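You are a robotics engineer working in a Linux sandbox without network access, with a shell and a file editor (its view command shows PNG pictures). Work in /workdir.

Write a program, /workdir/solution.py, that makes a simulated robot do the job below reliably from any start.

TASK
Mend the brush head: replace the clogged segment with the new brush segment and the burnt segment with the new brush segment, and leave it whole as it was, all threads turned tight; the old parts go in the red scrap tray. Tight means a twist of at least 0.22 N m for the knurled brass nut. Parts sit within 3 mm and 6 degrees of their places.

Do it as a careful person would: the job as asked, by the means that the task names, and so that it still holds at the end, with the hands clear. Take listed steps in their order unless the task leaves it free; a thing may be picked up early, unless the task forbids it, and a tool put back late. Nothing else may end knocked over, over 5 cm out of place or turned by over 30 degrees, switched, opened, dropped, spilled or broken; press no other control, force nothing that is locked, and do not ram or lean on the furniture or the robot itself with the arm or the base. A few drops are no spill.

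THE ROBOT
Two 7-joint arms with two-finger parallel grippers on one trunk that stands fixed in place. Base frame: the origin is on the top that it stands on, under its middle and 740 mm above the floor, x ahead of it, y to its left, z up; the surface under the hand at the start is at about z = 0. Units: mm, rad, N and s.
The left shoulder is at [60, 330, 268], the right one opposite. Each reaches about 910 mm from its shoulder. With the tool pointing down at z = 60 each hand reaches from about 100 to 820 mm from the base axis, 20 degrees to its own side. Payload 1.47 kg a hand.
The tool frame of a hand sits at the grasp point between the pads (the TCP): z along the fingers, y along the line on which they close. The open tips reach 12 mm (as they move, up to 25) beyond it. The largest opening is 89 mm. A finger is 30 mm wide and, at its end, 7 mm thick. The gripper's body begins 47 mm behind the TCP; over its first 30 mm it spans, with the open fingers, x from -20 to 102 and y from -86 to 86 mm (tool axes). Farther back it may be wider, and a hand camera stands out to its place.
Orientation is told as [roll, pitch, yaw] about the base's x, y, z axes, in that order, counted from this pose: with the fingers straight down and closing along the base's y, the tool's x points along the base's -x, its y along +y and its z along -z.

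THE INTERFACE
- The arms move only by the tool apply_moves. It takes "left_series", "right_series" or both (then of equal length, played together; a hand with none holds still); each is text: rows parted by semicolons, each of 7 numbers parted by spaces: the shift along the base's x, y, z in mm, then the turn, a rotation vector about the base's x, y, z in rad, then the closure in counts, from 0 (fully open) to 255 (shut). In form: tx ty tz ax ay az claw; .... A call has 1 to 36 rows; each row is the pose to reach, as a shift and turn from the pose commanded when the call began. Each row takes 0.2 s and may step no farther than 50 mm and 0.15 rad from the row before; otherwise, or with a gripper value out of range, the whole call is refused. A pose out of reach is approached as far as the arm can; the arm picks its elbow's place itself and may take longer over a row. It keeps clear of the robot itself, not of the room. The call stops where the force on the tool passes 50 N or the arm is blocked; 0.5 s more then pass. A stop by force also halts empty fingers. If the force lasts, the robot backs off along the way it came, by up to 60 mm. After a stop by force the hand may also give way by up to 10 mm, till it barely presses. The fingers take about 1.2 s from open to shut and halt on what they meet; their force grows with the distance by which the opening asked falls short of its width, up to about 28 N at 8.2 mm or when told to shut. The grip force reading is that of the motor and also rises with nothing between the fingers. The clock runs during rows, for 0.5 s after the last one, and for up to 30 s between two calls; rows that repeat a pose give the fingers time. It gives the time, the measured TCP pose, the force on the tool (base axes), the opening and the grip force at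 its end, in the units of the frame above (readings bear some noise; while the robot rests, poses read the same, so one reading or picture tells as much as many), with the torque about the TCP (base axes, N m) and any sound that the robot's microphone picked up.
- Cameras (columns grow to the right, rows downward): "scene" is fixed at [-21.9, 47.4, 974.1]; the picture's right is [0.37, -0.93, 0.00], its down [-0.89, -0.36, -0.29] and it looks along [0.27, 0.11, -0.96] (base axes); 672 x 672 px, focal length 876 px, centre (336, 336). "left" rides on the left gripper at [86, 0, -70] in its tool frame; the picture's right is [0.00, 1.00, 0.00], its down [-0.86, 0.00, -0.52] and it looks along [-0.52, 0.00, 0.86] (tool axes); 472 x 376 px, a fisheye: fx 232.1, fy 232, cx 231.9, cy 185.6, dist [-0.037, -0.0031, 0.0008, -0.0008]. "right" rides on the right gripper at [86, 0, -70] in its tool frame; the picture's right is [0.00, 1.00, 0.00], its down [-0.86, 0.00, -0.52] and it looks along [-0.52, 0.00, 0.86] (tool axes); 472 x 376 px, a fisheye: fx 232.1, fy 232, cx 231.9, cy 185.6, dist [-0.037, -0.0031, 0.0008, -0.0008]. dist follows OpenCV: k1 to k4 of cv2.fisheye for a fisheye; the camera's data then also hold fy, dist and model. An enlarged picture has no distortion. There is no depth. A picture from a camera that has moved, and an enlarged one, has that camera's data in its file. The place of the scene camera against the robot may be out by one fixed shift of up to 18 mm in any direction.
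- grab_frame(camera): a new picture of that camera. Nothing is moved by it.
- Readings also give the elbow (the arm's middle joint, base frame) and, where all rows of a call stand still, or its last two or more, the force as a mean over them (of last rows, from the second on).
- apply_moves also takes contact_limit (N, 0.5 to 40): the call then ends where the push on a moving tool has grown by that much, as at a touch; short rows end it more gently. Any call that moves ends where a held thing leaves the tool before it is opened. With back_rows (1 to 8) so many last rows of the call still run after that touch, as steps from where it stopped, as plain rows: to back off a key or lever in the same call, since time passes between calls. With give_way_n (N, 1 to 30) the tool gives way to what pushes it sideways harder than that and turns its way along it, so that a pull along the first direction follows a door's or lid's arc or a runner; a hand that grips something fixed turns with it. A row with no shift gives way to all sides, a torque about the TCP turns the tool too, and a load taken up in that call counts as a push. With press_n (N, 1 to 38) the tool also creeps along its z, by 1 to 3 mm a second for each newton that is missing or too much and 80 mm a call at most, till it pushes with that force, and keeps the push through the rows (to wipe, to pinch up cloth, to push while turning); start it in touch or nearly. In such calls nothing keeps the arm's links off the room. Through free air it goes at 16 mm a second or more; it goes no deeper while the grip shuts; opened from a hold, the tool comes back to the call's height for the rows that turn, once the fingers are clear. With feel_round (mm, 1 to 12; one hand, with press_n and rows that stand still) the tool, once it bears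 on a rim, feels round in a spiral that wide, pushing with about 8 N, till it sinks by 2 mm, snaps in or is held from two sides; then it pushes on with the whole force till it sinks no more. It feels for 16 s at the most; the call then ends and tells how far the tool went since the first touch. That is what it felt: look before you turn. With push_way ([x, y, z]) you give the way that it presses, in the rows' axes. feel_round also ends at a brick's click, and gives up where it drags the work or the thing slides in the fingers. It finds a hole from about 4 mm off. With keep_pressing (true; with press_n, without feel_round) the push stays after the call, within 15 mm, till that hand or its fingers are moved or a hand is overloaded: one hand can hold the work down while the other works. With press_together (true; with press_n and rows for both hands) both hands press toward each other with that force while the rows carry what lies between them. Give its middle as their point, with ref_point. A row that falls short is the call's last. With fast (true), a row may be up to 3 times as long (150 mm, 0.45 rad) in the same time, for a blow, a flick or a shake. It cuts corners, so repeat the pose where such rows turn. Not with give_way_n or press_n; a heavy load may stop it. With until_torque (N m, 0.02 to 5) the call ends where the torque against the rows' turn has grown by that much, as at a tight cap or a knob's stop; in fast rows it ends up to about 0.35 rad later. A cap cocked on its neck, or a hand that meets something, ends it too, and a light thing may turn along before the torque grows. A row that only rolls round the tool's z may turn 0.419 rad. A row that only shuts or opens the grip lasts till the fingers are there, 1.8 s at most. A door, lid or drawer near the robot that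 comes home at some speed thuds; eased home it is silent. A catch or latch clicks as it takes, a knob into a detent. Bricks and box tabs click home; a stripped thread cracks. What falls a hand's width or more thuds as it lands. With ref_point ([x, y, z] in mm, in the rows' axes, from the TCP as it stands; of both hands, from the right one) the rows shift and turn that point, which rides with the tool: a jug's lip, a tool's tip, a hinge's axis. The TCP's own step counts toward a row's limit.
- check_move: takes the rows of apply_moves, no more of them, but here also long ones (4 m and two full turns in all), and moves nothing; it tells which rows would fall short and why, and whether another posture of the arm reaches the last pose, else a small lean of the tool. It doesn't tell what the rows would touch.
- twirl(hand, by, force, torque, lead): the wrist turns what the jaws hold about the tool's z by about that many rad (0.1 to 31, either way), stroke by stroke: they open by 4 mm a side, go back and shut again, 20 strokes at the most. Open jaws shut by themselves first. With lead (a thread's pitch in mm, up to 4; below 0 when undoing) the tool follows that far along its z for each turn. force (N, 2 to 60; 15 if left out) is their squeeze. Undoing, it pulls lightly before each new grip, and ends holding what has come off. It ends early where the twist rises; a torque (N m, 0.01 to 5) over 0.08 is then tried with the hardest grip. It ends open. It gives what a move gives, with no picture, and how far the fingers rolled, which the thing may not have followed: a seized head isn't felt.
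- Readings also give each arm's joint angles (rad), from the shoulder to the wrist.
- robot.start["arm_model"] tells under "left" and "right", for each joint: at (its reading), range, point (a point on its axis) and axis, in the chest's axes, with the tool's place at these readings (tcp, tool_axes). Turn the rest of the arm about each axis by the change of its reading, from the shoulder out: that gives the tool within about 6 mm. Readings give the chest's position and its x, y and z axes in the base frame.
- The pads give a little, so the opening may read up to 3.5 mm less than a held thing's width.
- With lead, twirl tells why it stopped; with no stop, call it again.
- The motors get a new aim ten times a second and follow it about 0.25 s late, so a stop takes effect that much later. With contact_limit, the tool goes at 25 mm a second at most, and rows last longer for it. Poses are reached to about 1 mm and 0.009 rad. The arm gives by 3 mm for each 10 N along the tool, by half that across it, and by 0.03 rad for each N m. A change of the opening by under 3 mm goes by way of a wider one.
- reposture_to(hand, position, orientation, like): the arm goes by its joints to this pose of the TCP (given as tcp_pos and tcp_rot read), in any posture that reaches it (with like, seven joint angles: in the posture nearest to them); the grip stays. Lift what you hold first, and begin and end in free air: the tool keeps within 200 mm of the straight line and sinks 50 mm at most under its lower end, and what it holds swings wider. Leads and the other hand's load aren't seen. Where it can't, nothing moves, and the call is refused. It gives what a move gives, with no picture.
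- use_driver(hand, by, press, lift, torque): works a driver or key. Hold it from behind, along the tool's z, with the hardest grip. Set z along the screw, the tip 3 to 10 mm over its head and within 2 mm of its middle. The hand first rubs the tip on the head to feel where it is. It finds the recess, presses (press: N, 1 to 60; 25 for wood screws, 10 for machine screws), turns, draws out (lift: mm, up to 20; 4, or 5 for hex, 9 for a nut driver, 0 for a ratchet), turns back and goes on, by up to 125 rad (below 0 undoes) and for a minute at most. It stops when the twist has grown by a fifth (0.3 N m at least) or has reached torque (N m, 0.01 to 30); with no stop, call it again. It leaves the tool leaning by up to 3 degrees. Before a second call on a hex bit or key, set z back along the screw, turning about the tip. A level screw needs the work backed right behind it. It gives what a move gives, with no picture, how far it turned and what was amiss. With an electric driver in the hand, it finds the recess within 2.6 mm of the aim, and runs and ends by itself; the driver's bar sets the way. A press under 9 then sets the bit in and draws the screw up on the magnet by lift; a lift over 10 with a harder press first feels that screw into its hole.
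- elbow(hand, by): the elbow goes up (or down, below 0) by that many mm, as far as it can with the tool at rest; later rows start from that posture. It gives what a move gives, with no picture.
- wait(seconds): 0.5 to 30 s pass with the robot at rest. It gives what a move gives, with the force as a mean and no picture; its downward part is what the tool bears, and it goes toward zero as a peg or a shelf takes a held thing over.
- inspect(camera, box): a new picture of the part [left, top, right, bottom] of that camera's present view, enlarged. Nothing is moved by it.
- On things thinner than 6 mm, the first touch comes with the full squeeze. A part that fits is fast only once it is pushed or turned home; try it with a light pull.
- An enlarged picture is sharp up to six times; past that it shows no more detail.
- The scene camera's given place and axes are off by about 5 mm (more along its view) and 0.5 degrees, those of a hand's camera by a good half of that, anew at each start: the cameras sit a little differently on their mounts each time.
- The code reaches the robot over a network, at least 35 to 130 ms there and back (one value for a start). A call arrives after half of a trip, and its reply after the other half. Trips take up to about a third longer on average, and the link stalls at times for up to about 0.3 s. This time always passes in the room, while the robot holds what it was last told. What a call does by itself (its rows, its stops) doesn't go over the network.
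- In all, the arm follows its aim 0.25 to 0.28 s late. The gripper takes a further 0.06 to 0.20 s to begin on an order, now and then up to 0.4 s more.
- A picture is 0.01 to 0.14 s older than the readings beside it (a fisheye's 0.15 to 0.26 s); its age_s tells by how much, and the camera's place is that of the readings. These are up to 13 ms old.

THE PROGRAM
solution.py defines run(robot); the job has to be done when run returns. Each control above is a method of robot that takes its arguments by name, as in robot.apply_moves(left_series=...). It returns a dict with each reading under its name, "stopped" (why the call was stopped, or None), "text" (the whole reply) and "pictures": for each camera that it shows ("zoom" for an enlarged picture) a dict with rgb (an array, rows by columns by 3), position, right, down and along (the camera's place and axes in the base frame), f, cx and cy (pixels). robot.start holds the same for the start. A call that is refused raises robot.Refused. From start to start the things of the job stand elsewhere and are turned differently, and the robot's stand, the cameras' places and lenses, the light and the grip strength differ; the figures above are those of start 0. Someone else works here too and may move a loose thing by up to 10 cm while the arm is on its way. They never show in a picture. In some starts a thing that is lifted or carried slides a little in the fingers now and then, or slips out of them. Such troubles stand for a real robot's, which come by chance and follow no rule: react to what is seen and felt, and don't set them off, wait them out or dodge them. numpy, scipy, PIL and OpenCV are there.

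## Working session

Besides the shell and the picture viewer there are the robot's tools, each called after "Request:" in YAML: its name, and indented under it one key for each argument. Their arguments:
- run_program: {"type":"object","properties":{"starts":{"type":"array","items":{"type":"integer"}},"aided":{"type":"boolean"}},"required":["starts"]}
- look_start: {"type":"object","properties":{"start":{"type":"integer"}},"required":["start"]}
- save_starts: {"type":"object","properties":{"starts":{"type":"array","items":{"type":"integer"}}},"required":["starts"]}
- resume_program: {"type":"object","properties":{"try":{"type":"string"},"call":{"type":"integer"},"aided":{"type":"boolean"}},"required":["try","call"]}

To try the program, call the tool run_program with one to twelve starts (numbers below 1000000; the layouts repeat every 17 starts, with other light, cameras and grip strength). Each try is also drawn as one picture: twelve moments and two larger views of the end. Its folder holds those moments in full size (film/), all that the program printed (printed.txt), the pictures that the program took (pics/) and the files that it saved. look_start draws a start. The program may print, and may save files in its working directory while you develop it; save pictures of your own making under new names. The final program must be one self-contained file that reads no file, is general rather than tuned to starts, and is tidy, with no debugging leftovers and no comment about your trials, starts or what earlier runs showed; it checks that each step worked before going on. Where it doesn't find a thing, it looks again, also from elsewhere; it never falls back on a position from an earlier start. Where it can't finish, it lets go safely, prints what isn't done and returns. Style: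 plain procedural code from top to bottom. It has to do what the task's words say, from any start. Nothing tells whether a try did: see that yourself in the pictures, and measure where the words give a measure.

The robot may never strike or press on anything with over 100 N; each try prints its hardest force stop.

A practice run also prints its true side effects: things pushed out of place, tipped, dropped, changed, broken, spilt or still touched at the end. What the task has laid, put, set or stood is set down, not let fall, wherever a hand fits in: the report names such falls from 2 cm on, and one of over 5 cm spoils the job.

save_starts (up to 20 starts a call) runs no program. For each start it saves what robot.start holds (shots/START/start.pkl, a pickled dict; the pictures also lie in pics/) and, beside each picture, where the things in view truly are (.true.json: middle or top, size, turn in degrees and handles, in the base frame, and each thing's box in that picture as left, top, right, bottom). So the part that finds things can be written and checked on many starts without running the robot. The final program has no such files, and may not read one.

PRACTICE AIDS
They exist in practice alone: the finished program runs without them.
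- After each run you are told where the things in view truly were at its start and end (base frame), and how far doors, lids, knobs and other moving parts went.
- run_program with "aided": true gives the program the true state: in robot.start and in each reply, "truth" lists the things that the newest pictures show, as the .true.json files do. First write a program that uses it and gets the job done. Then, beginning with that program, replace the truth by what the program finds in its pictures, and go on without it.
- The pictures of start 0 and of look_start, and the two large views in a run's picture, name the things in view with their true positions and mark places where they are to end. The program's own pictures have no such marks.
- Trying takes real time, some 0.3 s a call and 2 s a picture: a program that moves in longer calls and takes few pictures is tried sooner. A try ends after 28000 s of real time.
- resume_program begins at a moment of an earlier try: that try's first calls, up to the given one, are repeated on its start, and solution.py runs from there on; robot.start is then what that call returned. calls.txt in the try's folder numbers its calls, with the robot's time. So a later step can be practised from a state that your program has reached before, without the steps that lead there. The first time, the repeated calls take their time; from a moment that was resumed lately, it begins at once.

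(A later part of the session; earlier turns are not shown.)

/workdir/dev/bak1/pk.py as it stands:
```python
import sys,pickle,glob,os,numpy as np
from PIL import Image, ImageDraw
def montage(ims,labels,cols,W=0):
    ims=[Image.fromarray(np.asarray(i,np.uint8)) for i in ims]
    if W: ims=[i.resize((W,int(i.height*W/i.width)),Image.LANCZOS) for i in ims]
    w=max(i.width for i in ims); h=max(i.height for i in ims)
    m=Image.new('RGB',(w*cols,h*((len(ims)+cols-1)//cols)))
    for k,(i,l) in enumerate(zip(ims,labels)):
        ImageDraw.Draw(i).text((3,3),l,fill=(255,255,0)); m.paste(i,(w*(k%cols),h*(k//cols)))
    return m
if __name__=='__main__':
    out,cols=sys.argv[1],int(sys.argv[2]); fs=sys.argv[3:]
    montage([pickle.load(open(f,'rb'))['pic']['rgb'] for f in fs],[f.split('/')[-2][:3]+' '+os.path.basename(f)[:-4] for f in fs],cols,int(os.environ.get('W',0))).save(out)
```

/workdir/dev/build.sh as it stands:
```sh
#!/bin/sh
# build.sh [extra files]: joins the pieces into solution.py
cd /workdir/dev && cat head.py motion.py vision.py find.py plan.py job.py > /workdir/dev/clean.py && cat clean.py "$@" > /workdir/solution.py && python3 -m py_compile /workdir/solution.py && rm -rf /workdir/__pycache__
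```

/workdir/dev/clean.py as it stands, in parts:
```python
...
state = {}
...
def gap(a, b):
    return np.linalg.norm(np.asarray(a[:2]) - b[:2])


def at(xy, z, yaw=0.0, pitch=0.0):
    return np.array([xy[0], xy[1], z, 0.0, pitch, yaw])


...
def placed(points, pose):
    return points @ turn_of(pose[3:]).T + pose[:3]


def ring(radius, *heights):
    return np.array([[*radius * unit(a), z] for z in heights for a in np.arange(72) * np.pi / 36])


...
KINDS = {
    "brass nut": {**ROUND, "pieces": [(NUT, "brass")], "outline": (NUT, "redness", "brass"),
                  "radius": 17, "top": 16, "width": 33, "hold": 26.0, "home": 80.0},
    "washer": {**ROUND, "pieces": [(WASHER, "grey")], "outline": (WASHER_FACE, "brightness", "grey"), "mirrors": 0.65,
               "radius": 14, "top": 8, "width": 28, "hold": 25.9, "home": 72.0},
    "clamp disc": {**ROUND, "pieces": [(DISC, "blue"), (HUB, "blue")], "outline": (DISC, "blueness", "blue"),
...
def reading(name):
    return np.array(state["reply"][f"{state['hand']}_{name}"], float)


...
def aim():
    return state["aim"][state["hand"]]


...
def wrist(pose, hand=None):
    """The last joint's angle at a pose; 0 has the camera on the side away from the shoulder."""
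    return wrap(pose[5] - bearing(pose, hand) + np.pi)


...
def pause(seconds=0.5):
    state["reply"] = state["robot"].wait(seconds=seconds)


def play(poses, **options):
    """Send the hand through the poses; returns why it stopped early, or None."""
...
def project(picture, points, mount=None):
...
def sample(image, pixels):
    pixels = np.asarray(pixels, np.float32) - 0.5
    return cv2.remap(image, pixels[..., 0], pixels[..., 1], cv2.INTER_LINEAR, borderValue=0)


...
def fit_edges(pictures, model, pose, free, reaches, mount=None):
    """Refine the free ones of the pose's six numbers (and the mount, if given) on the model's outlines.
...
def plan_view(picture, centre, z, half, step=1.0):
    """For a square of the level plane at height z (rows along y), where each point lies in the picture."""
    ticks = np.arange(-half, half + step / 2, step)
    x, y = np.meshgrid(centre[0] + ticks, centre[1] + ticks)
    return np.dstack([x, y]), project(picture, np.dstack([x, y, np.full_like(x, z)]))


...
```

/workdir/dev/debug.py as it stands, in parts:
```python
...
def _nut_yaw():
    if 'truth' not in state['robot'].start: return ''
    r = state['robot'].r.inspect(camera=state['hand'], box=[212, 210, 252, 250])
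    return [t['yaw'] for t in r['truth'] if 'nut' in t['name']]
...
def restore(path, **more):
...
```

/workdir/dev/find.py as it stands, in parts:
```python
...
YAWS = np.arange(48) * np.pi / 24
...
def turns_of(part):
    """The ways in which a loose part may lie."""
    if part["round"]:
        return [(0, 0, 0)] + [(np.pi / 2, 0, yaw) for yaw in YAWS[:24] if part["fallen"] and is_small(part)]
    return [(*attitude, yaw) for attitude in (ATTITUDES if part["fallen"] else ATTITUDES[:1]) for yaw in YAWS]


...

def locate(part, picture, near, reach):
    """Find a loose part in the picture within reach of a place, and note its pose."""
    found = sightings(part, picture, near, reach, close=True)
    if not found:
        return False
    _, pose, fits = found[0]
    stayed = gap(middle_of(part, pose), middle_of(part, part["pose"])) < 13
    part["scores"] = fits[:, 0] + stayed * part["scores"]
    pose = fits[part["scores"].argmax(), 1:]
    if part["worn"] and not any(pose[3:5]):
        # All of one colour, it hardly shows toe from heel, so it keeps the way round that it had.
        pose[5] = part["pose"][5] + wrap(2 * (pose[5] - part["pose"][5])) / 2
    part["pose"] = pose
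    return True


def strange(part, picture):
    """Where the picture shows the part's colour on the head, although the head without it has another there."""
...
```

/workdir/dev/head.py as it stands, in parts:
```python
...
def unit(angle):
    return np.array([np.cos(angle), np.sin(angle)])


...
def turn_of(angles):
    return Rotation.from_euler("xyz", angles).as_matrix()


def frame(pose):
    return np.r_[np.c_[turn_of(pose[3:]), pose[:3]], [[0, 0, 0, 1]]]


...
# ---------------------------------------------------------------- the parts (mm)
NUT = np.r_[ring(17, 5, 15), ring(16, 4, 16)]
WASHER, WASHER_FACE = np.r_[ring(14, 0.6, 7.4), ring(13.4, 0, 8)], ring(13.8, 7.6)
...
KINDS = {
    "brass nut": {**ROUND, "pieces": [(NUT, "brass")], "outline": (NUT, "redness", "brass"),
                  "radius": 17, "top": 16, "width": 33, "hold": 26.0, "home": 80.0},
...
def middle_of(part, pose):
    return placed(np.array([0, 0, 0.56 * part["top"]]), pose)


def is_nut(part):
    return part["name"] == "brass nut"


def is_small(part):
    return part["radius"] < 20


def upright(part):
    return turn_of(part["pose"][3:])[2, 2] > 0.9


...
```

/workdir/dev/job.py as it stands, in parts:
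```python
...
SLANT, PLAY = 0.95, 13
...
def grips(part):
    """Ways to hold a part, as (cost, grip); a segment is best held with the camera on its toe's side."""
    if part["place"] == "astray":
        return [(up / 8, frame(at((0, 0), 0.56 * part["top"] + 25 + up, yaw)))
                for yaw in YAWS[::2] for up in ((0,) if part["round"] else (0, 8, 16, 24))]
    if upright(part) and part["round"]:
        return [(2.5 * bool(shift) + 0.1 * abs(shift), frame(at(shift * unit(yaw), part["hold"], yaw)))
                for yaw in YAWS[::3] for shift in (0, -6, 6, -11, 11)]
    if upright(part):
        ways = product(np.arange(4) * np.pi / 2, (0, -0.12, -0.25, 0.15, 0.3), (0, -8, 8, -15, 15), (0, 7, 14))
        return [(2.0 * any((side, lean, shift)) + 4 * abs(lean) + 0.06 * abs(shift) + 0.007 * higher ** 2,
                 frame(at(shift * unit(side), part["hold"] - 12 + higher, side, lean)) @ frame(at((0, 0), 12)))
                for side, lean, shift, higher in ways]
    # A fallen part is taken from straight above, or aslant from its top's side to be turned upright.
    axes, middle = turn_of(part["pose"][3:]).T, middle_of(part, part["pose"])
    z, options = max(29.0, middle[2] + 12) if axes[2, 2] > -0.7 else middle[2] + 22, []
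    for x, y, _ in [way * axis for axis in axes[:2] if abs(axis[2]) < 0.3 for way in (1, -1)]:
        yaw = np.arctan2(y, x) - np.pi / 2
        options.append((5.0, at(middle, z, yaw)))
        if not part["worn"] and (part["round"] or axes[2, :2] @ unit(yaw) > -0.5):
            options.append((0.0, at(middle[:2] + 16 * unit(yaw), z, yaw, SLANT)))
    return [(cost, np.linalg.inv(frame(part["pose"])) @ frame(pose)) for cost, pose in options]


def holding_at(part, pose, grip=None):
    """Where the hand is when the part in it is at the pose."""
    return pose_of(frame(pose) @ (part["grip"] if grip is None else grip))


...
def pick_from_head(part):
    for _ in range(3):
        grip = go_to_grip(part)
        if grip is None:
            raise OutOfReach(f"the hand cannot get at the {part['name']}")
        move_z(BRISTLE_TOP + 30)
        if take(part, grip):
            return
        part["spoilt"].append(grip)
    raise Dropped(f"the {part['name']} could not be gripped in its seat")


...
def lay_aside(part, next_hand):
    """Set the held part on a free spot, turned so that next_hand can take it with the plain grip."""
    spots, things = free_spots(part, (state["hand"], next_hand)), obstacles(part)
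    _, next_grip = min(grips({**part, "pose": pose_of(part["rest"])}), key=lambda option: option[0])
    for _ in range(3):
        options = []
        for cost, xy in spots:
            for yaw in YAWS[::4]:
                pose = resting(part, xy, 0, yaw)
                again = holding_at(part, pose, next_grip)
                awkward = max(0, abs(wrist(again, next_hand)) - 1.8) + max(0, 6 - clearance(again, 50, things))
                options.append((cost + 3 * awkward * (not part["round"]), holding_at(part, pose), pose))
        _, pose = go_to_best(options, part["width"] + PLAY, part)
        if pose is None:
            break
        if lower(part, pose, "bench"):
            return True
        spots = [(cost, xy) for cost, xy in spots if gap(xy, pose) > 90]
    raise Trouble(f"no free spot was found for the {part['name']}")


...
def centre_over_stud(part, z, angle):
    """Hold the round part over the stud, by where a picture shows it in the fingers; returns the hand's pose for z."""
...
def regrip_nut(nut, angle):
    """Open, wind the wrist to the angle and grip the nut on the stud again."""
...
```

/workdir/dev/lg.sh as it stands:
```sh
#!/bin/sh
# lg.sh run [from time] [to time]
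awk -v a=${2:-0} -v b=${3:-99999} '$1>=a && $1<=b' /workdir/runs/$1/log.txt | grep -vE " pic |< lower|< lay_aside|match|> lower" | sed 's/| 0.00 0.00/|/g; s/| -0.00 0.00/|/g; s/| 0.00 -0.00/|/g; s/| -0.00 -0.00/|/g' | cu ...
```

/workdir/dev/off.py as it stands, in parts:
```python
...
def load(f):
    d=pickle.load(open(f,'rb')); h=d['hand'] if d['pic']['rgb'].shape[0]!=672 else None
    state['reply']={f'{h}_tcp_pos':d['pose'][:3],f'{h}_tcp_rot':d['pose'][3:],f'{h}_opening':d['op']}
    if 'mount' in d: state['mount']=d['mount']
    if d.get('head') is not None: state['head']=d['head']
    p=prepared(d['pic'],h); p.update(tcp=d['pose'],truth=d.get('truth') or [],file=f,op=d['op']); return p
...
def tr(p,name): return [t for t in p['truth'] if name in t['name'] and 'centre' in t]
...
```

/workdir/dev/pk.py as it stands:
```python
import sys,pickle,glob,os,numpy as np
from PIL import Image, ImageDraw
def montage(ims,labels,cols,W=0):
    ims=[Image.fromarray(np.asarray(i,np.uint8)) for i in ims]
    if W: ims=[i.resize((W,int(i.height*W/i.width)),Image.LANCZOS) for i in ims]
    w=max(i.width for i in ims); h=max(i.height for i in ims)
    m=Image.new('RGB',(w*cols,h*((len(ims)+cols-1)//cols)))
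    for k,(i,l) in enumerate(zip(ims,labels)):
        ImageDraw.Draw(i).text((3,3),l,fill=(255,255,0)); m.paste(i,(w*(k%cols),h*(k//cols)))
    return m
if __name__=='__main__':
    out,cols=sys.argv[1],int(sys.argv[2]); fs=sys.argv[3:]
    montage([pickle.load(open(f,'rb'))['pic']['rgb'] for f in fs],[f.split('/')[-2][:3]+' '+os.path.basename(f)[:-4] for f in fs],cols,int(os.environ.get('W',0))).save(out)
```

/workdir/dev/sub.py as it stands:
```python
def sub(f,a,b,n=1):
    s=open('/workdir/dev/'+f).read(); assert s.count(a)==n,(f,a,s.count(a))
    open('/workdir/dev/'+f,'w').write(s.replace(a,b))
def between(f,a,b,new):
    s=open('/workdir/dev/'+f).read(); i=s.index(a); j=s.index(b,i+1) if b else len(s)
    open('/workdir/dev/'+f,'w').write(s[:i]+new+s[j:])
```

```bash
cd /workdir; grep -E "locate brass nut True.*(1.57|3.14) 0.00" runs/0[0123]*/log.txt | cut -c1-140; python3 dev/pk.py pics/a.png 4 runs/030_start5022/s047* runs/030_start5022/s048* runs/030_start5022/s050* runs/030_start5022/s051* runs/030_start5022/s054* runs/030_start5022/s043* runs/030_start5022/s058* runs/030_start5022/s062*
```

```text
runs/024_start35/log.txt:  723   locate brass nut True [542.8 57.0 17.0 | 1.57 0.00 0.52] TRUE-err [-7.2, 9.0] z17.0 dyaw 155.0
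runs/024_start35/log.txt:  727   locate brass nut True [540.1 53.3 17.0 | 1.57 0.00 1.05] TRUE-err [-9.9, 5.3] z17.0 dyaw -175.0
runs/024_start36/log.txt:  297  locate brass nut True [262.5 108.8 21.7 | 1.57 0.00 1.44] TRUE-err [-15.5, 0.8] z15.0 dyaw 122.5
runs/024_start36/log.txt:  342  locate brass nut True [262.5 108.8 21.7 | 1.57 0.00 1.44] TRUE-err [-15.5, 0.8] z15.0 dyaw 122.5
runs/024_start36/log.txt:  387  locate brass nut True [262.5 109.1 21.7 | 1.57 0.00 1.44] TRUE-err [-15.5, 1.1] z15.0 dyaw 122.5
runs/024_start36/log.txt:  432  locate brass nut True [262.8 108.8 21.7 | 1.57 0.00 1.44] TRUE-err [-15.2, 0.8] z15.0 dyaw 122.5
runs/024_start36/log.txt:  477  locate brass nut True [262.9 109.0 21.7 | 1.57 0.00 1.44] TRUE-err [-15.1, 1.0] z15.0 dyaw 122.5
runs/024_start43/log.txt:  843   locate brass nut True [342.6 -292.8 21.7 | 1.57 0.00 2.75] TRUE-err [-2.4, -10.8] z16.0 dyaw 88.5
runs/024_start43/log.txt:  883  locate brass nut True [342.6 -294.6 21.7 | 1.57 0.00 2.75] TRUE-err [-2.4, -12.6] z16.0 dyaw 88.5
runs/024_start43/log.txt:  924  locate brass nut True [342.5 -294.5 21.7 | 1.57 0.00 2.75] TRUE-err [-2.5, -12.5] z16.0 dyaw 88.5
runs/024_start43/log.txt:  965  locate brass nut True [342.8 -294.0 21.7 | 1.57 0.00 2.75] TRUE-err [-2.2, -12.0] z16.0 dyaw 88.5
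runs/024_start43/log.txt: 1006  locate brass nut True [342.4 -294.1 21.7 | 1.57 0.00 2.75] TRUE-err [-2.6, -12.1] z16.0 dyaw 88.5
runs/024_start43/log.txt: 1048  locate brass nut True [342.6 -294.3 21.7 | 1.57 0.00 2.75] TRUE-err [-2.4, -12.3] z16.0 dyaw 88.5
```

View /workdir/pics/a.png

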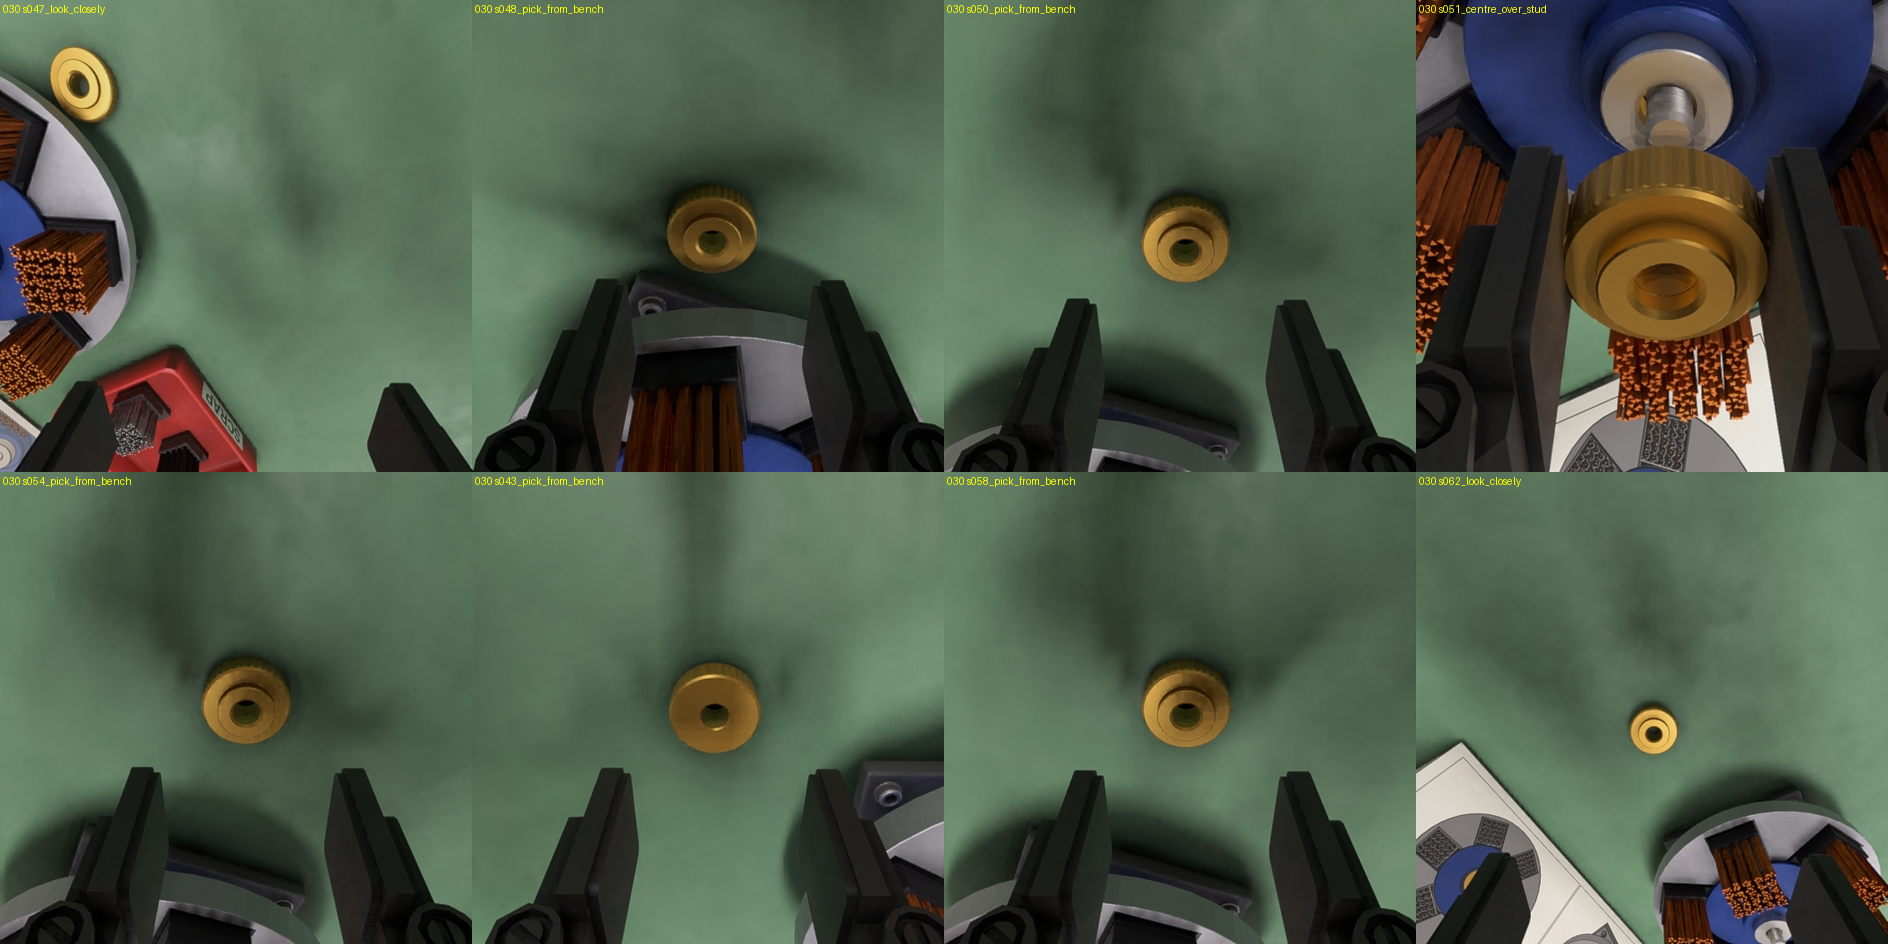

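```bash
cd /workdir/dev; cat > t4.py <<'EOF'
exec(open('/workdir/dev/off.py').read())
from multiprocessing import Pool
def ringed2(picture, pixels, radii):
    down, across = np.gradient(cv2.GaussianBlur(sample(picture["maps"]["brightness"], pixels), (0, 0), 0.7))
    field = (across + 1j * down) ** 2 / (across ** 2 + down ** 2 + 0.015 ** 2)
    offset = np.arange(-16, 17) + 1j * np.arange(-16, 17)[:, None]
    weight = sum(np.exp(-((np.abs(offset) - radius) / 0.7) ** 2) for radius in radii)
    kernel = weight / weight.sum() * np.exp(2j * np.angle(offset))
    return cv2.filter2D(field.real, -1, kernel.real) + cv2.filter2D(field.imag, -1, kernel.imag)
def one(f):
    d=pickle.load(open(f,'rb'))
    if d['pic'].get('model')=='fisheye' or not d.get('truth'): return []
    T=[t for t in d['truth'] if 'nut' in t['name'] and 'centre' in t and t['centre'][2]<12 and gap(t['centre'],d['pose'])<(25 if 'pick' in f else 140)]
    if not T: return []
    p=load(f); c=np.array(T[0]['centre'])
    px=project(p,c); 
    if not (30<px.min() and px.max()<440): return []
    if sample(p['maps']['seen'],project(p,c+ring(17,8))[None]).min()<0.5: return []
    out=[]
    for r,z in ((10.5,16),(11,15),(11,14),(11.5,14)):
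        s=ringed2(p,plan_view(p,c,z,22)[1],(r,))[20:25,20:25]; out.append(s.max())
    return [(f[14:],np.array(out))]
fs=[f for run in sorted(glob.glob(R+'0[123]*')) for f in sorted(glob.glob(run+'/s*.pkl')) if any(t in f for t in ('search','look_closely','pick_from_bench'))]
with Pool(2) as P: res=[x for r in P.map(one,fs) for x in r]
print(len(res))
res.sort(key=lambda r:-r[1][2])
for r in res[:40]: print(*r)
print(np.median([r[1] for r in res],axis=0))
EOF
python3 t4.py
```

```text
162
030_start5022/s047_look_closely.pkl [0.78 0.79 0.79 0.8 ]
029_start5004/s045_look_closely.pkl [0.74 0.71 0.71 0.7 ]
030_start5022/s062_look_closely.pkl [0.66 0.71 0.7  0.68]
030_start5022/s086_look_closely.pkl [0.66 0.64 0.65 0.66]
030_start5022/s048_pick_from_bench.pkl [0.64 0.66 0.63 0.55]
030_start5022/s087_pick_from_bench.pkl [0.67 0.63 0.62 0.48]
030_start5022/s049_pick_from_bench.pkl [0.51 0.59 0.6  0.59]
024_start42/s007_pick_from_bench.pkl [0.56 0.55 0.57 0.5 ]
030_start5022/s063_pick_from_bench.pkl [0.6  0.6  0.56 0.55]
024_start42/s006_search.pkl [0.59 0.59 0.54 0.51]
030_start5022/s067_pick_from_bench.pkl [0.41 0.49 0.49 0.5 ]
030_start5011/s031_look_closely.pkl [0.19 0.38 0.49 0.49]
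030_start5022/s050_pick_from_bench.pkl [0.45 0.5  0.48 0.49]
021_start25/s016_search.pkl [0.45 0.48 0.48 0.5 ]
029_start5007/s032_pick_from_bench.pkl [0.31 0.39 0.48 0.47]
022_start43/s023_pick_from_bench.pkl [0.39 0.41 0.47 0.42]
030_start5022/s058_pick_from_bench.pkl [0.37 0.45 0.47 0.49]
030_start5022/s071_pick_from_bench.pkl [0.37 0.44 0.45 0.43]
028_start5007/s015_search.pkl [0.26 0.26 0.44 0.45]
026_start25/s015_search.pkl [0.41 0.45 0.44 0.44]
024_start37/s007_search.pkl [0.13 0.29 0.42 0.4 ]
030_start5001/s018_look_closely.pkl [0.15 0.27 0.42 0.41]
030_start5017/s013_look_closely.pkl [0.38 0.43 0.41 0.44]
028_start5006/s034_search.pkl [0.28 0.35 0.39 0.4 ]
029_start5017/s049_look_closely.pkl [0.38 0.41 0.39 0.45]
022_start36/s022_pick_from_bench.pkl [0.35 0.29 0.38 0.37]
024_start43/s032_pick_from_bench.pkl [0.26 0.3  0.37 0.35]
022_start48/s007_search.pkl [0.19 0.26 0.37 0.37]
022_start35/s022_pick_from_bench.pkl [0.32 0.31 0.36 0.31]
029_start5017/s043_look_closely.pkl [0.18 0.28 0.36 0.37]
026_start59/s014_search.pkl [0.27 0.32 0.36 0.36]
022_start37/s007_search.pkl [0.09 0.18 0.35 0.34]
028_start5001/s014_search.pkl [0.1  0.16 0.34 0.34]
029_start5017/s014_look_closely.pkl [0.12 0.16 0.34 0.36]
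021_start19/s009_search.pkl [0.26 0.25 0.34 0.35]
030_start5022/s043_pick_from_bench.pkl [0.22 0.29 0.34 0.35]
026_start60/s023_pick_from_bench.pkl [0.25 0.28 0.33 0.35]
030_start5017/s009_look_closely.pkl [0.17 0.23 0.33 0.34]
028_start5012/s006_search.pkl [0.27 0.3  0.32 0.33]
030_start5001/s044_look_closely.pkl [0.38 0.35 0.31 0.32]
[0.22 0.18 0.22 0.24]
```

```bash
cd /workdir; cat > dev/crop.py <<'EOF'
# crop.py key cols files: enlarged crops round the true part
exec(open('/workdir/dev/off.py').read())
key,cols=sys.argv[1],int(sys.argv[2]); ims=[];labs=[]
for f in sys.argv[3:]:
    f=glob.glob(R+f+'*')[0]; p=load(f); t=min(tr(p,key),key=lambda t:gap(t['centre'],p['tcp']))
    c=np.array(t['centre']); x,y=project(p,c); s=p['f']*float(os.environ.get('RAD',30))/np.linalg.norm(c-p['position'])
    M=np.array([[120/s,0,120-x*120/s],[0,120/s,120-y*120/s]])
    ims.append(cv2.warpAffine(p['rgb'],M,(240,240),flags=cv2.INTER_CUBIC)); labs.append(f[14:40])
montage(ims,labs,cols).save('/workdir/pics/a.png')
EOF
sed -i '2i import os' dev/crop.py; python3 dev/crop.py nut 6 029_start5004/s045 024_start42/s007 024_start42/s006 030_start5011/s031 021_start25/s016 029_start5007/s032 022_start43/s023 028_start5007/s015 026_start25/s015 030_start5017/s013 029_start5017/s049 030_start5022/s071 030_start5022/s058 030_start5022/s047 030_start5022/s062 022_start36/s022 030_start5001/s044 030_start5022/s043
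```

```text
(no output)
```

View /workdir/pics/a.png

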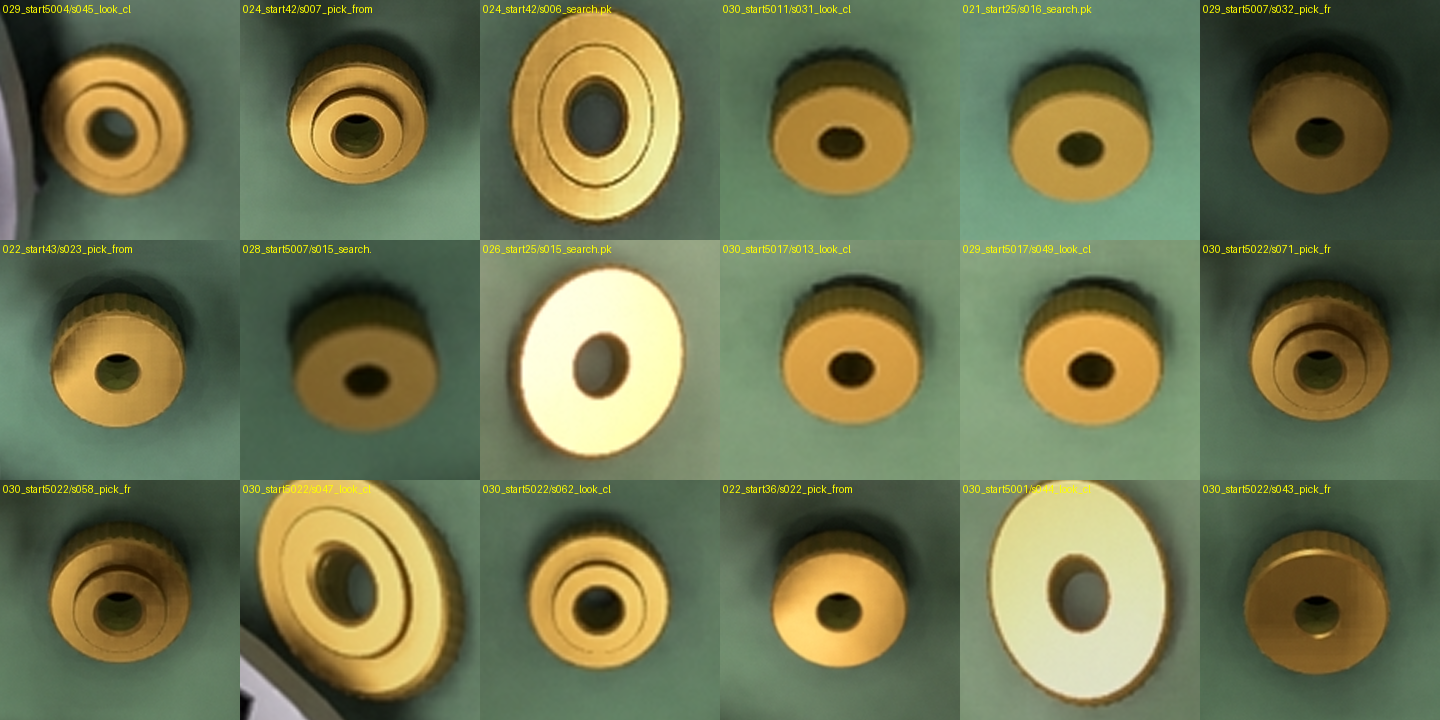

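```bash
cd /workdir/dev; cat > t4.py <<'EOF'
exec(open('/workdir/dev/off.py').read())
from multiprocessing import Pool
def one(f):
    d=pickle.load(open(f,'rb'))
    if d['pic'].get('model')=='fisheye' or not d.get('truth'): return []
    T=[t for t in d['truth'] if 'nut' in t['name'] and 'centre' in t and t['centre'][2]<12 and gap(t['centre'],d['pose'])<(25 if 'pick' in f else 140)]
    if not T: return []
    p=load(f); c=np.array(T[0]['centre'])
    px=project(p,c); 
    if not (30<px.min() and px.max()<440): return []
    if sample(p['maps']['seen'],project(p,c+ring(17,8))[None]).min()<0.5: return []
    pose,_,agree=fit_edges([p],[KINDS['brass nut']['outline']],at(c,0),[0,1],(7,4,2,1))
    out=[]
    for m,lo,hi in (('value',7.5,14.6),('brightness',7.5,14.6),('value',6.5,15.6),('brightness',6.5,15.6)):
        rays = np.array([ring(radius, 15) for radius in np.arange(lo, hi, 0.25)])
        shade = sample(p["maps"][m], project(p, placed(rays, pose)))
        hull=np.minimum(np.maximum.accumulate(shade,0),np.maximum.accumulate(shade[::-1],0)[::-1])
        out.append(np.median((1-shade/hull).max(axis=0)))
    return [(f[14:],np.array(out)*100,round(agree,2),(pose[:2]-c[:2]))]
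fs=[f for run in sorted(glob.glob(R+'0[123]*')) for f in sorted(glob.glob(run+'/s*.pkl')) if any(t in f for t in ('search','look_closely','pick_from_bench'))]
with Pool(2) as P: res=[x for r in P.map(one,fs) for x in r]
print(len(res))
res.sort(key=lambda r:-r[1][0])
for r in res[:26]: print(*r)
print(np.median([r[1] for r in res],axis=0))
EOF
python3 t4.py
```

```text
162
024_start42/s007_pick_from_bench.pkl [20.26 34.11 20.26 34.75] 0.68 [-0.49  1.9 ]
030_start5022/s049_pick_from_bench.pkl [14.97 14.8  15.13 16.23] 0.46 [-1.79 -2.37]
030_start5022/s071_pick_from_bench.pkl [14.06 18.68 14.3  18.68] 0.5 [-1.17 -3.33]
030_start5022/s058_pick_from_bench.pkl [13.57 15.81 13.57 15.99] 0.55 [-0.92 -2.15]
030_start5022/s063_pick_from_bench.pkl [13.33 17.61 13.33 18.08] 0.51 [-2.37 -1.95]
024_start42/s006_search.pkl [13.19 26.04 13.19 27.  ] 0.88 [-0.45 -1.15]
030_start5022/s047_look_closely.pkl [12.14 16.54 12.18 17.85] 0.96 [-1.39  1.53]
030_start5022/s067_pick_from_bench.pkl [12.03 18.36 12.03 18.41] 0.48 [-1.63 -2.83]
030_start5022/s062_look_closely.pkl [ 9.25 15.06  9.25 16.57] 0.77 [-0.94 -0.33]
030_start5022/s050_pick_from_bench.pkl [ 9.08 17.52  9.08 17.52] 0.54 [-1.6  -2.13]
030_start5022/s048_pick_from_bench.pkl [ 9.01  9.42 16.22 13.04] 0.88 [-3.38  0.12]
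030_start5022/s086_look_closely.pkl [ 6.92 10.63  6.92 11.93] 0.95 [ 1.59 -0.16]
030_start5022/s087_pick_from_bench.pkl [ 5.23  8.44  5.73 11.13] 0.58 [1.76 0.35]
029_start5004/s045_look_closely.pkl [2.21 7.04 2.21 8.53] 0.71 [ 0.18 -0.04]
026_start47/s022_pick_from_bench.pkl [1.61 2.77 2.98 3.78] 1.0 [0.27 0.35]
022_start44/s022_pick_from_bench.pkl [1.57 2.44 2.6  3.33] 0.96 [0.04 0.84]
028_start5002/s037_pick_from_bench.pkl [1.57 2.15 1.95 2.81] 0.95 [ 0.54 -0.17]
022_start42/s024_pick_from_bench.pkl [1.32 2.37 1.74 3.44] 1.0 [ 0.5  -0.24]
022_start50/s022_pick_from_bench.pkl [1.3  1.97 1.86 3.28] 0.99 [0.07 0.29]
028_start5006/s042_pick_from_bench.pkl [1.25 1.97 1.95 3.05] 0.93 [ 1.03 -1.03]
024_start34/s024_pick_from_bench.pkl [0.96 1.91 1.89 3.34] 0.91 [ 1.42 -0.36]
022_start47/s022_pick_from_bench.pkl [0.85 1.88 1.51 3.1 ] 1.0 [-0.19  0.49]
029_start5014/s034_pick_from_bench.pkl [0.84 1.63 1.72 2.61] 1.0 [ 1.38 -0.32]
026_start58/s024_pick_from_bench.pkl [0.82 1.64 1.23 2.5 ] 0.98 [ 2.02 -0.74]
029_start5004/s041_pick_from_bench.pkl [0.82 1.58 0.95 2.49] 0.97 [ 1.78 -0.33]
026_start55/s022_pick_from_bench.pkl [0.76 1.47 1.06 2.  ] 0.9 [ 0.11 -0.61]
[0.01 0.75 0.02 1.92]
```

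```bash
cd /workdir; W=170 dev/lg.sh 030_start5022 780 1010 | head -60; echo; for r in runs/030_start501[1-5] runs/030_start5021; do sed -n '/> start_nut/,$p' $r/log.txt | grep -E "feel|turn_nut|twist|< centre|tighten" | cut -c1-150 | head -16; echo; done
```

```text
  781   find_on_head brass nut None ((knurled brass nut, (271.00, 97.00, 8.00)))
  781 > pick_from_bench brass nut left
  781  > search brass nut
  785   go_to_best 24 -> [338.8 213.6 170.0 | -5.97] wrist -2.4 span 302
  785   fit_edges redness [269.8 98.6 0.0 | 0.00] -> [269.6 98.5 0.0 | 0.00] agree 0.97 
  785   locate brass nut True [269.6 98.5 0.0 | 0.00] TRUE-err [-1.4, 1.5] z8.0 dyaw 100.0
  785  < search True
  788  go_to_best 80 -> [264.1 100.8 26.0 | -0.39] wrist -2.7 span 307
  792  fit_edges redness [267.2 97.3 0.0 | 0.00] -> [267.6 97.1 0.0 | 0.00] agree 0.89 
  792  locate brass nut True [267.6 97.1 0.0 | 0.00] TRUE-err [-3.4, 0.1] z8.0 dyaw 100.0
  797  feel 26.50 5.00 8 -> False z 26.00 F [0.2, 0.4, -0.6] op 45.90
  800  close_on brass nut True op 33.10 [262.0 99.9 26.5 | -0.40] wrist -2.69
  800 > start_nut brass nut
  800  > lay_aside brass nut left
  807   go_to_best 96 -> [263.0 -63.9 26.0 | 0.65] wrist -1.4 span 443
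  813    feel 1.00 4.00 41 -> True z 37.70 F [-0.7, -0.2, 0.7] op 33.00
  817    let_go brass nut bench [267.7 -60.3 0.0 | 1.05]
  817 < start_nut False
  817 > pick_from_bench brass nut left
  820  go_to_best 80 -> [267.7 -60.3 26.0 | 1.18] wrist -0.9 span 442
  822  fit_edges redness [260.7 -68.2 0.0 | 0.00] -> [260.2 -68.4 0.0 | 0.00] agree 0.46 
  822  locate brass nut True [260.2 -68.4 0.0 | 0.00] TRUE-err [-1.8, -2.4] z8.0 dyaw 37.0
  826  go_to_best 80 -> [260.2 -68.4 26.0 | 1.18] wrist -0.9 span 446
  828  fit_edges redness [260.4 -68.6 0.0 | 0.00] -> [260.4 -68.1 0.0 | 0.00] agree 0.55 
  828  locate brass nut True [260.4 -68.1 0.0 | 0.00] TRUE-err [-1.6, -2.1] z8.0 dyaw 37.0
  832  feel 26.50 5.00 8 -> False z 27.10 F [0.1, -0.5, 0.7] op 46.30
  836  close_on brass nut True op 32.70 [260.7 -68.4 26.0 | 1.18] wrist -0.86
  836 > start_nut brass nut
  836  > centre_over_stud brass nut 89.00 2.50
  853   fit_edges redness [363.0 60.0 111.3 | -2.55] -> [362.8 57.4 107.0 | -2.55] agree 0.38 
  855  < centre_over_stud [363.9 62.2 119.3 | -1.37]
  858  feel 114.33 4.00 -> False z 115.20 F [-0.5, 0.1, 1.1] op 32.70
  864  turn_nut -5.00 -> None z 87.81 tq 0.04 F [-0.5, 1.2, 6.5] wrist -2.51
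  866  feel 117.55 6.00 -> False z 117.20 F [-0.6, 0.4, -1.3] op 32.70
  866  > centre_over_stud brass nut 89.00 2.50
  884   fit_edges redness [362.4 59.7 105.9 | -2.55] -> [362.6 59.9 106.0 | -2.55] agree 0.38 
  892  < centre_over_stud [363.7 62.1 119.2 | -1.37]
  895  feel 114.17 4.00 -> False z 113.70 F [-0.3, -1.3, -0.4] op 32.70
  895  REPLY apply_moves {'press_n': 10, 'feel_round': 4} stopped= stopped in row 3 (left hand): it sank and bears again, or is held from two sides; the commanded pose is
  905  feel_round [362.9 63.2 108.3 | 0.01 -0.01 -1.37]
  906  feel 114.17 4.00 -> False z 112.80 F [3.1, -1.2, -1.3] op 32.70
  912  turn_nut -5.00 -> None z 87.81 tq 0.01 F [1.1, 0.0, 8.3] wrist -2.50
  913  feel 116.83 6.00 -> False z 117.00 F [0.4, -0.4, -0.3] op 32.70
  913  > centre_over_stud brass nut 89.00 2.50
  932   fit_edges redness [365.2 59.1 106.6 | -2.55] -> [365.1 58.8 103.3 | -2.55] agree 0.36 
  940  < centre_over_stud [363.8 62.4 122.5 | -1.37]
  942  feel 117.49 4.00 -> False z 117.80 F [-0.8, 0.3, -0.8] op 32.70
  942  REPLY apply_moves {'press_n': 10, 'feel_round': 4} stopped= stopped in row 3 (left hand): it sank and bears again, or is held from two sides; the commanded pose is
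  952  feel_round [362.8 62.8 111.0 | 0.02 0.00 -1.38]
  954  feel 117.49 4.00 -> False z 118.20 F [0.1, 1.0, -0.3] op 32.70
  960  turn_nut -5.00 -> None z 87.81 tq 0.04 F [0.7, 1.1, 8.0] wrist -2.51
  961  feel 120.35 6.00 -> False z 120.00 F [0.3, 0.1, -1.0] op 32.70
  961  > lay_aside brass nut left
  968   go_to_best 96 -> [266.2 -62.5 33.5 | 1.18] wrist -0.9 span 443
  975    feel 8.49 4.00 41 -> True z 28.70 F [-0.6, 0.7, 0.7] op 32.70
  979    let_go brass nut bench [267.7 -60.3 0.0 | 0.00]
  979 < start_nut False
  979 > pick_from_bench brass nut left
  980  go_to_best 80 -> [267.7 -60.3 26.0 | 1.18] wrist -0.9 span 442
  984  fit_edges redness [264.9 -63.8 0.0 | 0.00] -> [265.5 -63.8 0.0 | 0.00] agree 0.51 

  708  < centre_over_stud [399.5 95.7 115.4 | -0.00 0.00 -1.25]
  711  feel 110.41 4.00 -> True z 114.80 F [0.3, 0.4, -0.6] op 33.80
  717  turn_nut -5.00 -> None z 87.81 tq -0.01 F [-0.9, 0.4, 2.2] wrist -2.50
  718  feel 117.86 6.00 -> True z 113.80 F [0.1, 0.0, 0.0] op 33.80
  720 > tighten_nut brass nut
  730  turn_nut -5.00 -> None z 86.61 tq -0.02 F [0.3, 0.5, 0.6] wrist -2.50
  741  turn_nut -5.00 -> None z 85.42 tq 0.00 F [0.0, 0.7, 0.2] wrist -2.50
  751  turn_nut -5.00 -> None z 84.23 tq -0.02 F [-0.1, -0.4, 1.1] wrist -2.50
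  762  turn_nut -5.00 -> None z 83.03 tq 0.00 F [0.3, 0.4, 0.0] wrist -2.50
  772  turn_nut -5.00 -> None z 81.84 tq 0.04 F [0.8, 0.1, -1.1] wrist -2.50
  782  turn_nut -5.00 -> None z 80.64 tq 0.01 F [0.3, -0.5, -0.3] wrist -2.50
  791  turn_nut -5.00 -> stopped in row 11 (left hand): the torque grew by the amount asked; the commande z 79.95 tq -0.04 F [1.3, -0.1, 0.0] wrist -0
  797  twist 0.24 wrist -0.90 (138.00)
  817  twist 0.39 wrist -0.78 (108.00)
  822 < tighten_nut 0.39

  732  < centre_over_stud [265.3 250.1 114.7 | -0.00 0.00 0.59]
  735  feel 109.66 4.00 -> True z 114.80 F [-0.3, -0.2, 0.7] op 32.80
  741  turn_nut -5.00 -> None z 87.81 tq 0.01 F [2.2, 3.9, 0.9] wrist -2.50
  742  feel 117.86 6.00 -> True z 113.50 F [2.2, 4.0, 0.1] op 32.80
  744 > tighten_nut brass nut
  755  turn_nut -5.00 -> None z 86.61 tq 0.05 F [-2.1, -3.3, 2.2] wrist -2.50
  766  turn_nut -5.00 -> None z 85.42 tq 0.00 F [-0.7, 1.2, 0.7] wrist -2.50
  776  turn_nut -5.00 -> None z 84.23 tq 0.06 F [0.4, 3.1, 0.8] wrist -2.50
  787  turn_nut -5.00 -> None z 83.03 tq 0.04 F [2.9, 3.5, 0.2] wrist -2.50
  798  turn_nut -5.00 -> None z 81.84 tq 0.02 F [-3.0, -2.1, 0.3] wrist -2.50
  808  turn_nut -5.00 -> None z 80.64 tq 0.01 F [3.2, 2.9, 0.2] wrist -2.50
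  820  turn_nut -5.00 -> stopped in row 11 (right hand): the torque grew by the amount asked; the command z 79.95 tq -0.07 F [1.1, -0.4, -0.7] wrist -
  826  twist 0.30 wrist -0.90 (-175.00)
  844  twist 0.34 wrist -0.78 (164.00)
  848 < tighten_nut 0.34
  878  feel 47.50 5.00 8 -> False z 47.00 F [0.5, 0.0, 0.6] op 45.10

  742  < centre_over_stud [364.3 59.7 115.2 | 0.00 0.00 -1.37]
  745  feel 110.18 4.00 -> True z 114.80 F [0.1, 0.3, -0.7] op 33.90
  751  turn_nut -5.00 -> None z 87.81 tq 0.02 F [-4.1, 1.4, 3.6] wrist -2.50
  752  feel 117.86 6.00 -> True z 113.80 F [-0.3, -1.0, -0.5] op 33.90
  754 > tighten_nut brass nut
  764  turn_nut -5.00 -> None z 86.61 tq 0.00 F [0.5, -2.0, 0.5] wrist -2.50
  775  turn_nut -5.00 -> None z 85.42 tq 0.05 F [-0.1, -0.4, -0.3] wrist -2.50
  785  turn_nut -5.00 -> None z 84.23 tq 0.04 F [-2.9, -2.6, 1.1] wrist -2.50
  796  turn_nut -5.00 -> None z 83.03 tq 0.00 F [-1.5, -2.7, -0.1] wrist -2.50
  807  turn_nut -5.00 -> None z 81.84 tq 0.01 F [1.2, -3.3, 0.1] wrist -2.50
  817  turn_nut -5.00 -> None z 80.64 tq -0.03 F [-0.2, 0.1, -0.1] wrist -2.50
  827  turn_nut -5.00 -> stopped in row 11 (left hand): the torque grew by the amount asked; the commande z 79.94 tq -0.14 F [-0.7, -0.2, 0.7] wrist -
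  833  twist 0.23 wrist -0.94 (33.00)
  853  twist 0.24 wrist -0.78 (3.00)
  857 < tighten_nut 0.24
```

```bash
cd /workdir; grep -h "< tighten_nut" runs/0[23]*/log.txt | awk '{print $4}' | sort -n | tr '\n' ' '
```

```text
0.24 0.26 0.27 0.29 0.29 0.29 0.30 0.30 0.30 0.31 0.31 0.31 0.32 0.33 0.33 0.33 0.33 0.33 0.34 0.34 0.35 0.35 0.35 0.35 0.35 0.36 0.36 0.36 0.37 0.37 0.38 0.38 0.39 0.39 0.39 0.39 0.39 0.40 0.40 0.40 0.41 0.41 0.41 0.42 0.44 0.45 
```

```bash
cd /workdir/dev; python3 - <<'EOF'
from sub import *
sub('head.py','NUT = np.r_[ring(17, 5, 15), ring(16, 4, 16)]','NUT, BOSS = np.r_[ring(17, 5, 15), ring(16, 4, 16)], ring(11, 0, 4)')
sub('head.py','"pieces": [(NUT, "brass")],','"pieces": [(NUT, "brass"), (BOSS, "brass")],')
sub('find.py','''        return [(0, 0, 0)] + [(np.pi / 2, 0, yaw) for yaw in YAWS[:24] if part["fallen"] and is_small(part)]''',
'''        return [(0, 0, 0)] + [(np.pi / 2, 0, yaw) for yaw in YAWS if part["fallen"] and is_small(part)]''')
sub('find.py','''def locate(part, picture, near, reach):''','''def shows_boss(picture, pose):
    """Whether the nut that lies flat at the pose has the dark line of its boss on its upper face."""
    rays = np.array([ring(radius, 15) for radius in np.arange(7.5, 14.6, 0.25)])
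    shade = sample(picture["maps"]["brightness"], project(picture, placed(rays, pose))) + 1e-3
    level = np.minimum(np.maximum.accumulate(shade), np.maximum.accumulate(shade[::-1])[::-1])
    return np.median((1 - shade / level).max(axis=0)) > 0.045


def locate(part, picture, near, reach):''')
sub('find.py','''    part["pose"] = pose
    return True


def strange''','''    if is_nut(part) and not any(pose[3:5]) and shows_boss(picture, pose):
        pose, _, _ = fit_edges([picture], [part["outline"]], pose + [0, 0, part["top"], np.pi, 0, 0], [0, 1], (4, 2, 1))
    part["pose"] = pose
    return True


def strange''')
between('job.py','    # A fallen part is taken from straight above','def holding_at','''    # A fallen part is taken from straight above, or aslant from its top's side to be set down a quarter turn nearer upright.
    top, middle = turn_of(part["pose"][3:])[:, 2], middle_of(part, part["pose"])
    if top[2] < -0.7:
        yaws, z, back = part["pose"][5] + YAWS[::3 if part["round"] else 12], middle[2] + 22, 13
    else:
        yaws, z, back = np.arctan2(top[1], top[0]) + YAWS[::24], max(29.0, middle[2] + 12), 16
    options = [(5.0, at(middle, z, yaw)) for yaw in yaws]
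    options += [(0.0, at(middle[:2] + back * unit(yaw), z, yaw, SLANT)) for yaw in yaws
                if not part["worn"] and (part["name"] == "washer" or top[:2] @ unit(yaw) > -0.5)]
    return [(cost, np.linalg.inv(frame(part["pose"])) @ frame(pose)) for cost, pose in options]


''')
EOF
cat sub.py; grep -n "def holding_at" -B3 -A3 job.py; awk '$0 ~ /8[0-3][0-9]\./' ../runs/030_start5021/calls.txt | tail -22 | cut -c1-150
```

```text
def sub(f,a,b,n=1):
    s=open('/workdir/dev/'+f).read(); assert s.count(a)==n,(f,a,s.count(a))
    open('/workdir/dev/'+f,'w').write(s.replace(a,b))
def between(f,a,b,new):
    s=open('/workdir/dev/'+f).read(); i=s.index(a); j=s.index(b,i+1) if b else len(s)
    open('/workdir/dev/'+f,'w').write(s[:i]+new+s[j:])
41-    return [(cost, np.linalg.inv(frame(part["pose"])) @ frame(pose)) for cost, pose in options]
42-
43-
44:def holding_at(part, pose, grip=None):
45-    """Where the hand is when the part in it is at the pose."""
46-    return pose_of(frame(pose) @ (part["grip"] if grip is None else grip))
47-
401 800.8 s apply_moves
402 802.4 s apply_moves
403 806.6 s apply_moves
404 807.8 s apply_moves
405 811.2 s apply_moves
406 812.9 s apply_moves
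407 816.9 s apply_moves
408 818.4 s apply_moves
409 822.0 s apply_moves
410 823.7 s apply_moves
411 826.6 s apply_moves
412 827.5 s apply_moves
413 828.3 s apply_moves
414 829.1 s apply_moves
415 830.0 s apply_moves
416 830.8 s apply_moves
417 831.7 s apply_moves
418 832.5 s apply_moves
419 833.3 s apply_moves
420 833.5 s inspect
421 834.9 s apply_moves
422 838.3 s apply_moves
```

```bash
cd /workdir/dev; python3 - <<'EOF'
from sub import *
sub('job.py','''    for _ in range(3):
        options = []
        for cost, xy in spots:''','''    any_side = part["round"] and abs(part["rest"][2, 2]) > 0.9
    for _ in range(3):
        options = []
        for cost, xy in spots:''')
sub('job.py','3 * awkward * (not part["round"])','3 * awkward * (not any_side)')
EOF
ls ../runs/030_start5021/*.pkl | tail -5; cat > exp4.py <<'EOF'
def mend(to_do):
    import glob
    f=sorted(glob.glob('/workdir/runs/030_start5021/s*centre_over_stud.pkl'))[-1]
    P=restore(f[len('/workdir/runs/'):-4]); nut=P['brass nut']; nut.update(place='head',pose=at(state['head'],80.0)); nut['pinch']=33.0
    def steps(n,d):
        out=[]
        for _ in range(n):
            play([aim() - [0, 0, 0, 0, 0, d]]); out.append(round(float(reading("wrist_torque")[2]),2))
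        print('steps',d,out,'grip',reading('grasp_force'),'op',reading('opening'),'wrist %.2f'%wrist(aim()),_nut_yaw())
    def still(n):
        out=[]
        for _ in range(n):
            pause(0.5); out.append(round(float(reading("wrist_torque")[2]),2))
        print('still',out,'mean %.3f'%np.mean(out))
    print(_nut_yaw()); steps(8,0.06); still(8); steps(8,0.06); still(8); steps(8,0.06); still(8)
    for k in range(2):
        regrip_nut(nut,1.0); still(4); print(_nut_yaw())
        steps(8,0.06); steps(8,0.06); steps(8,0.06); still(8)
    regrip_nut(nut,-1.0); still(6); print(_nut_yaw())
    for k in range(4): steps(8,-0.04)
def stand_back(): pass
EOF
./build.sh debug.py exp4.py
```

```text
../runs/030_start5021/s038_pick_from_bench.pkl
../runs/030_start5021/s039_sits.pkl
../runs/030_start5021/s040_pick_from_bench.pkl
../runs/030_start5021/s041_centre_over_stud.pkl
../runs/030_start5021/s042_sits.pkl
```

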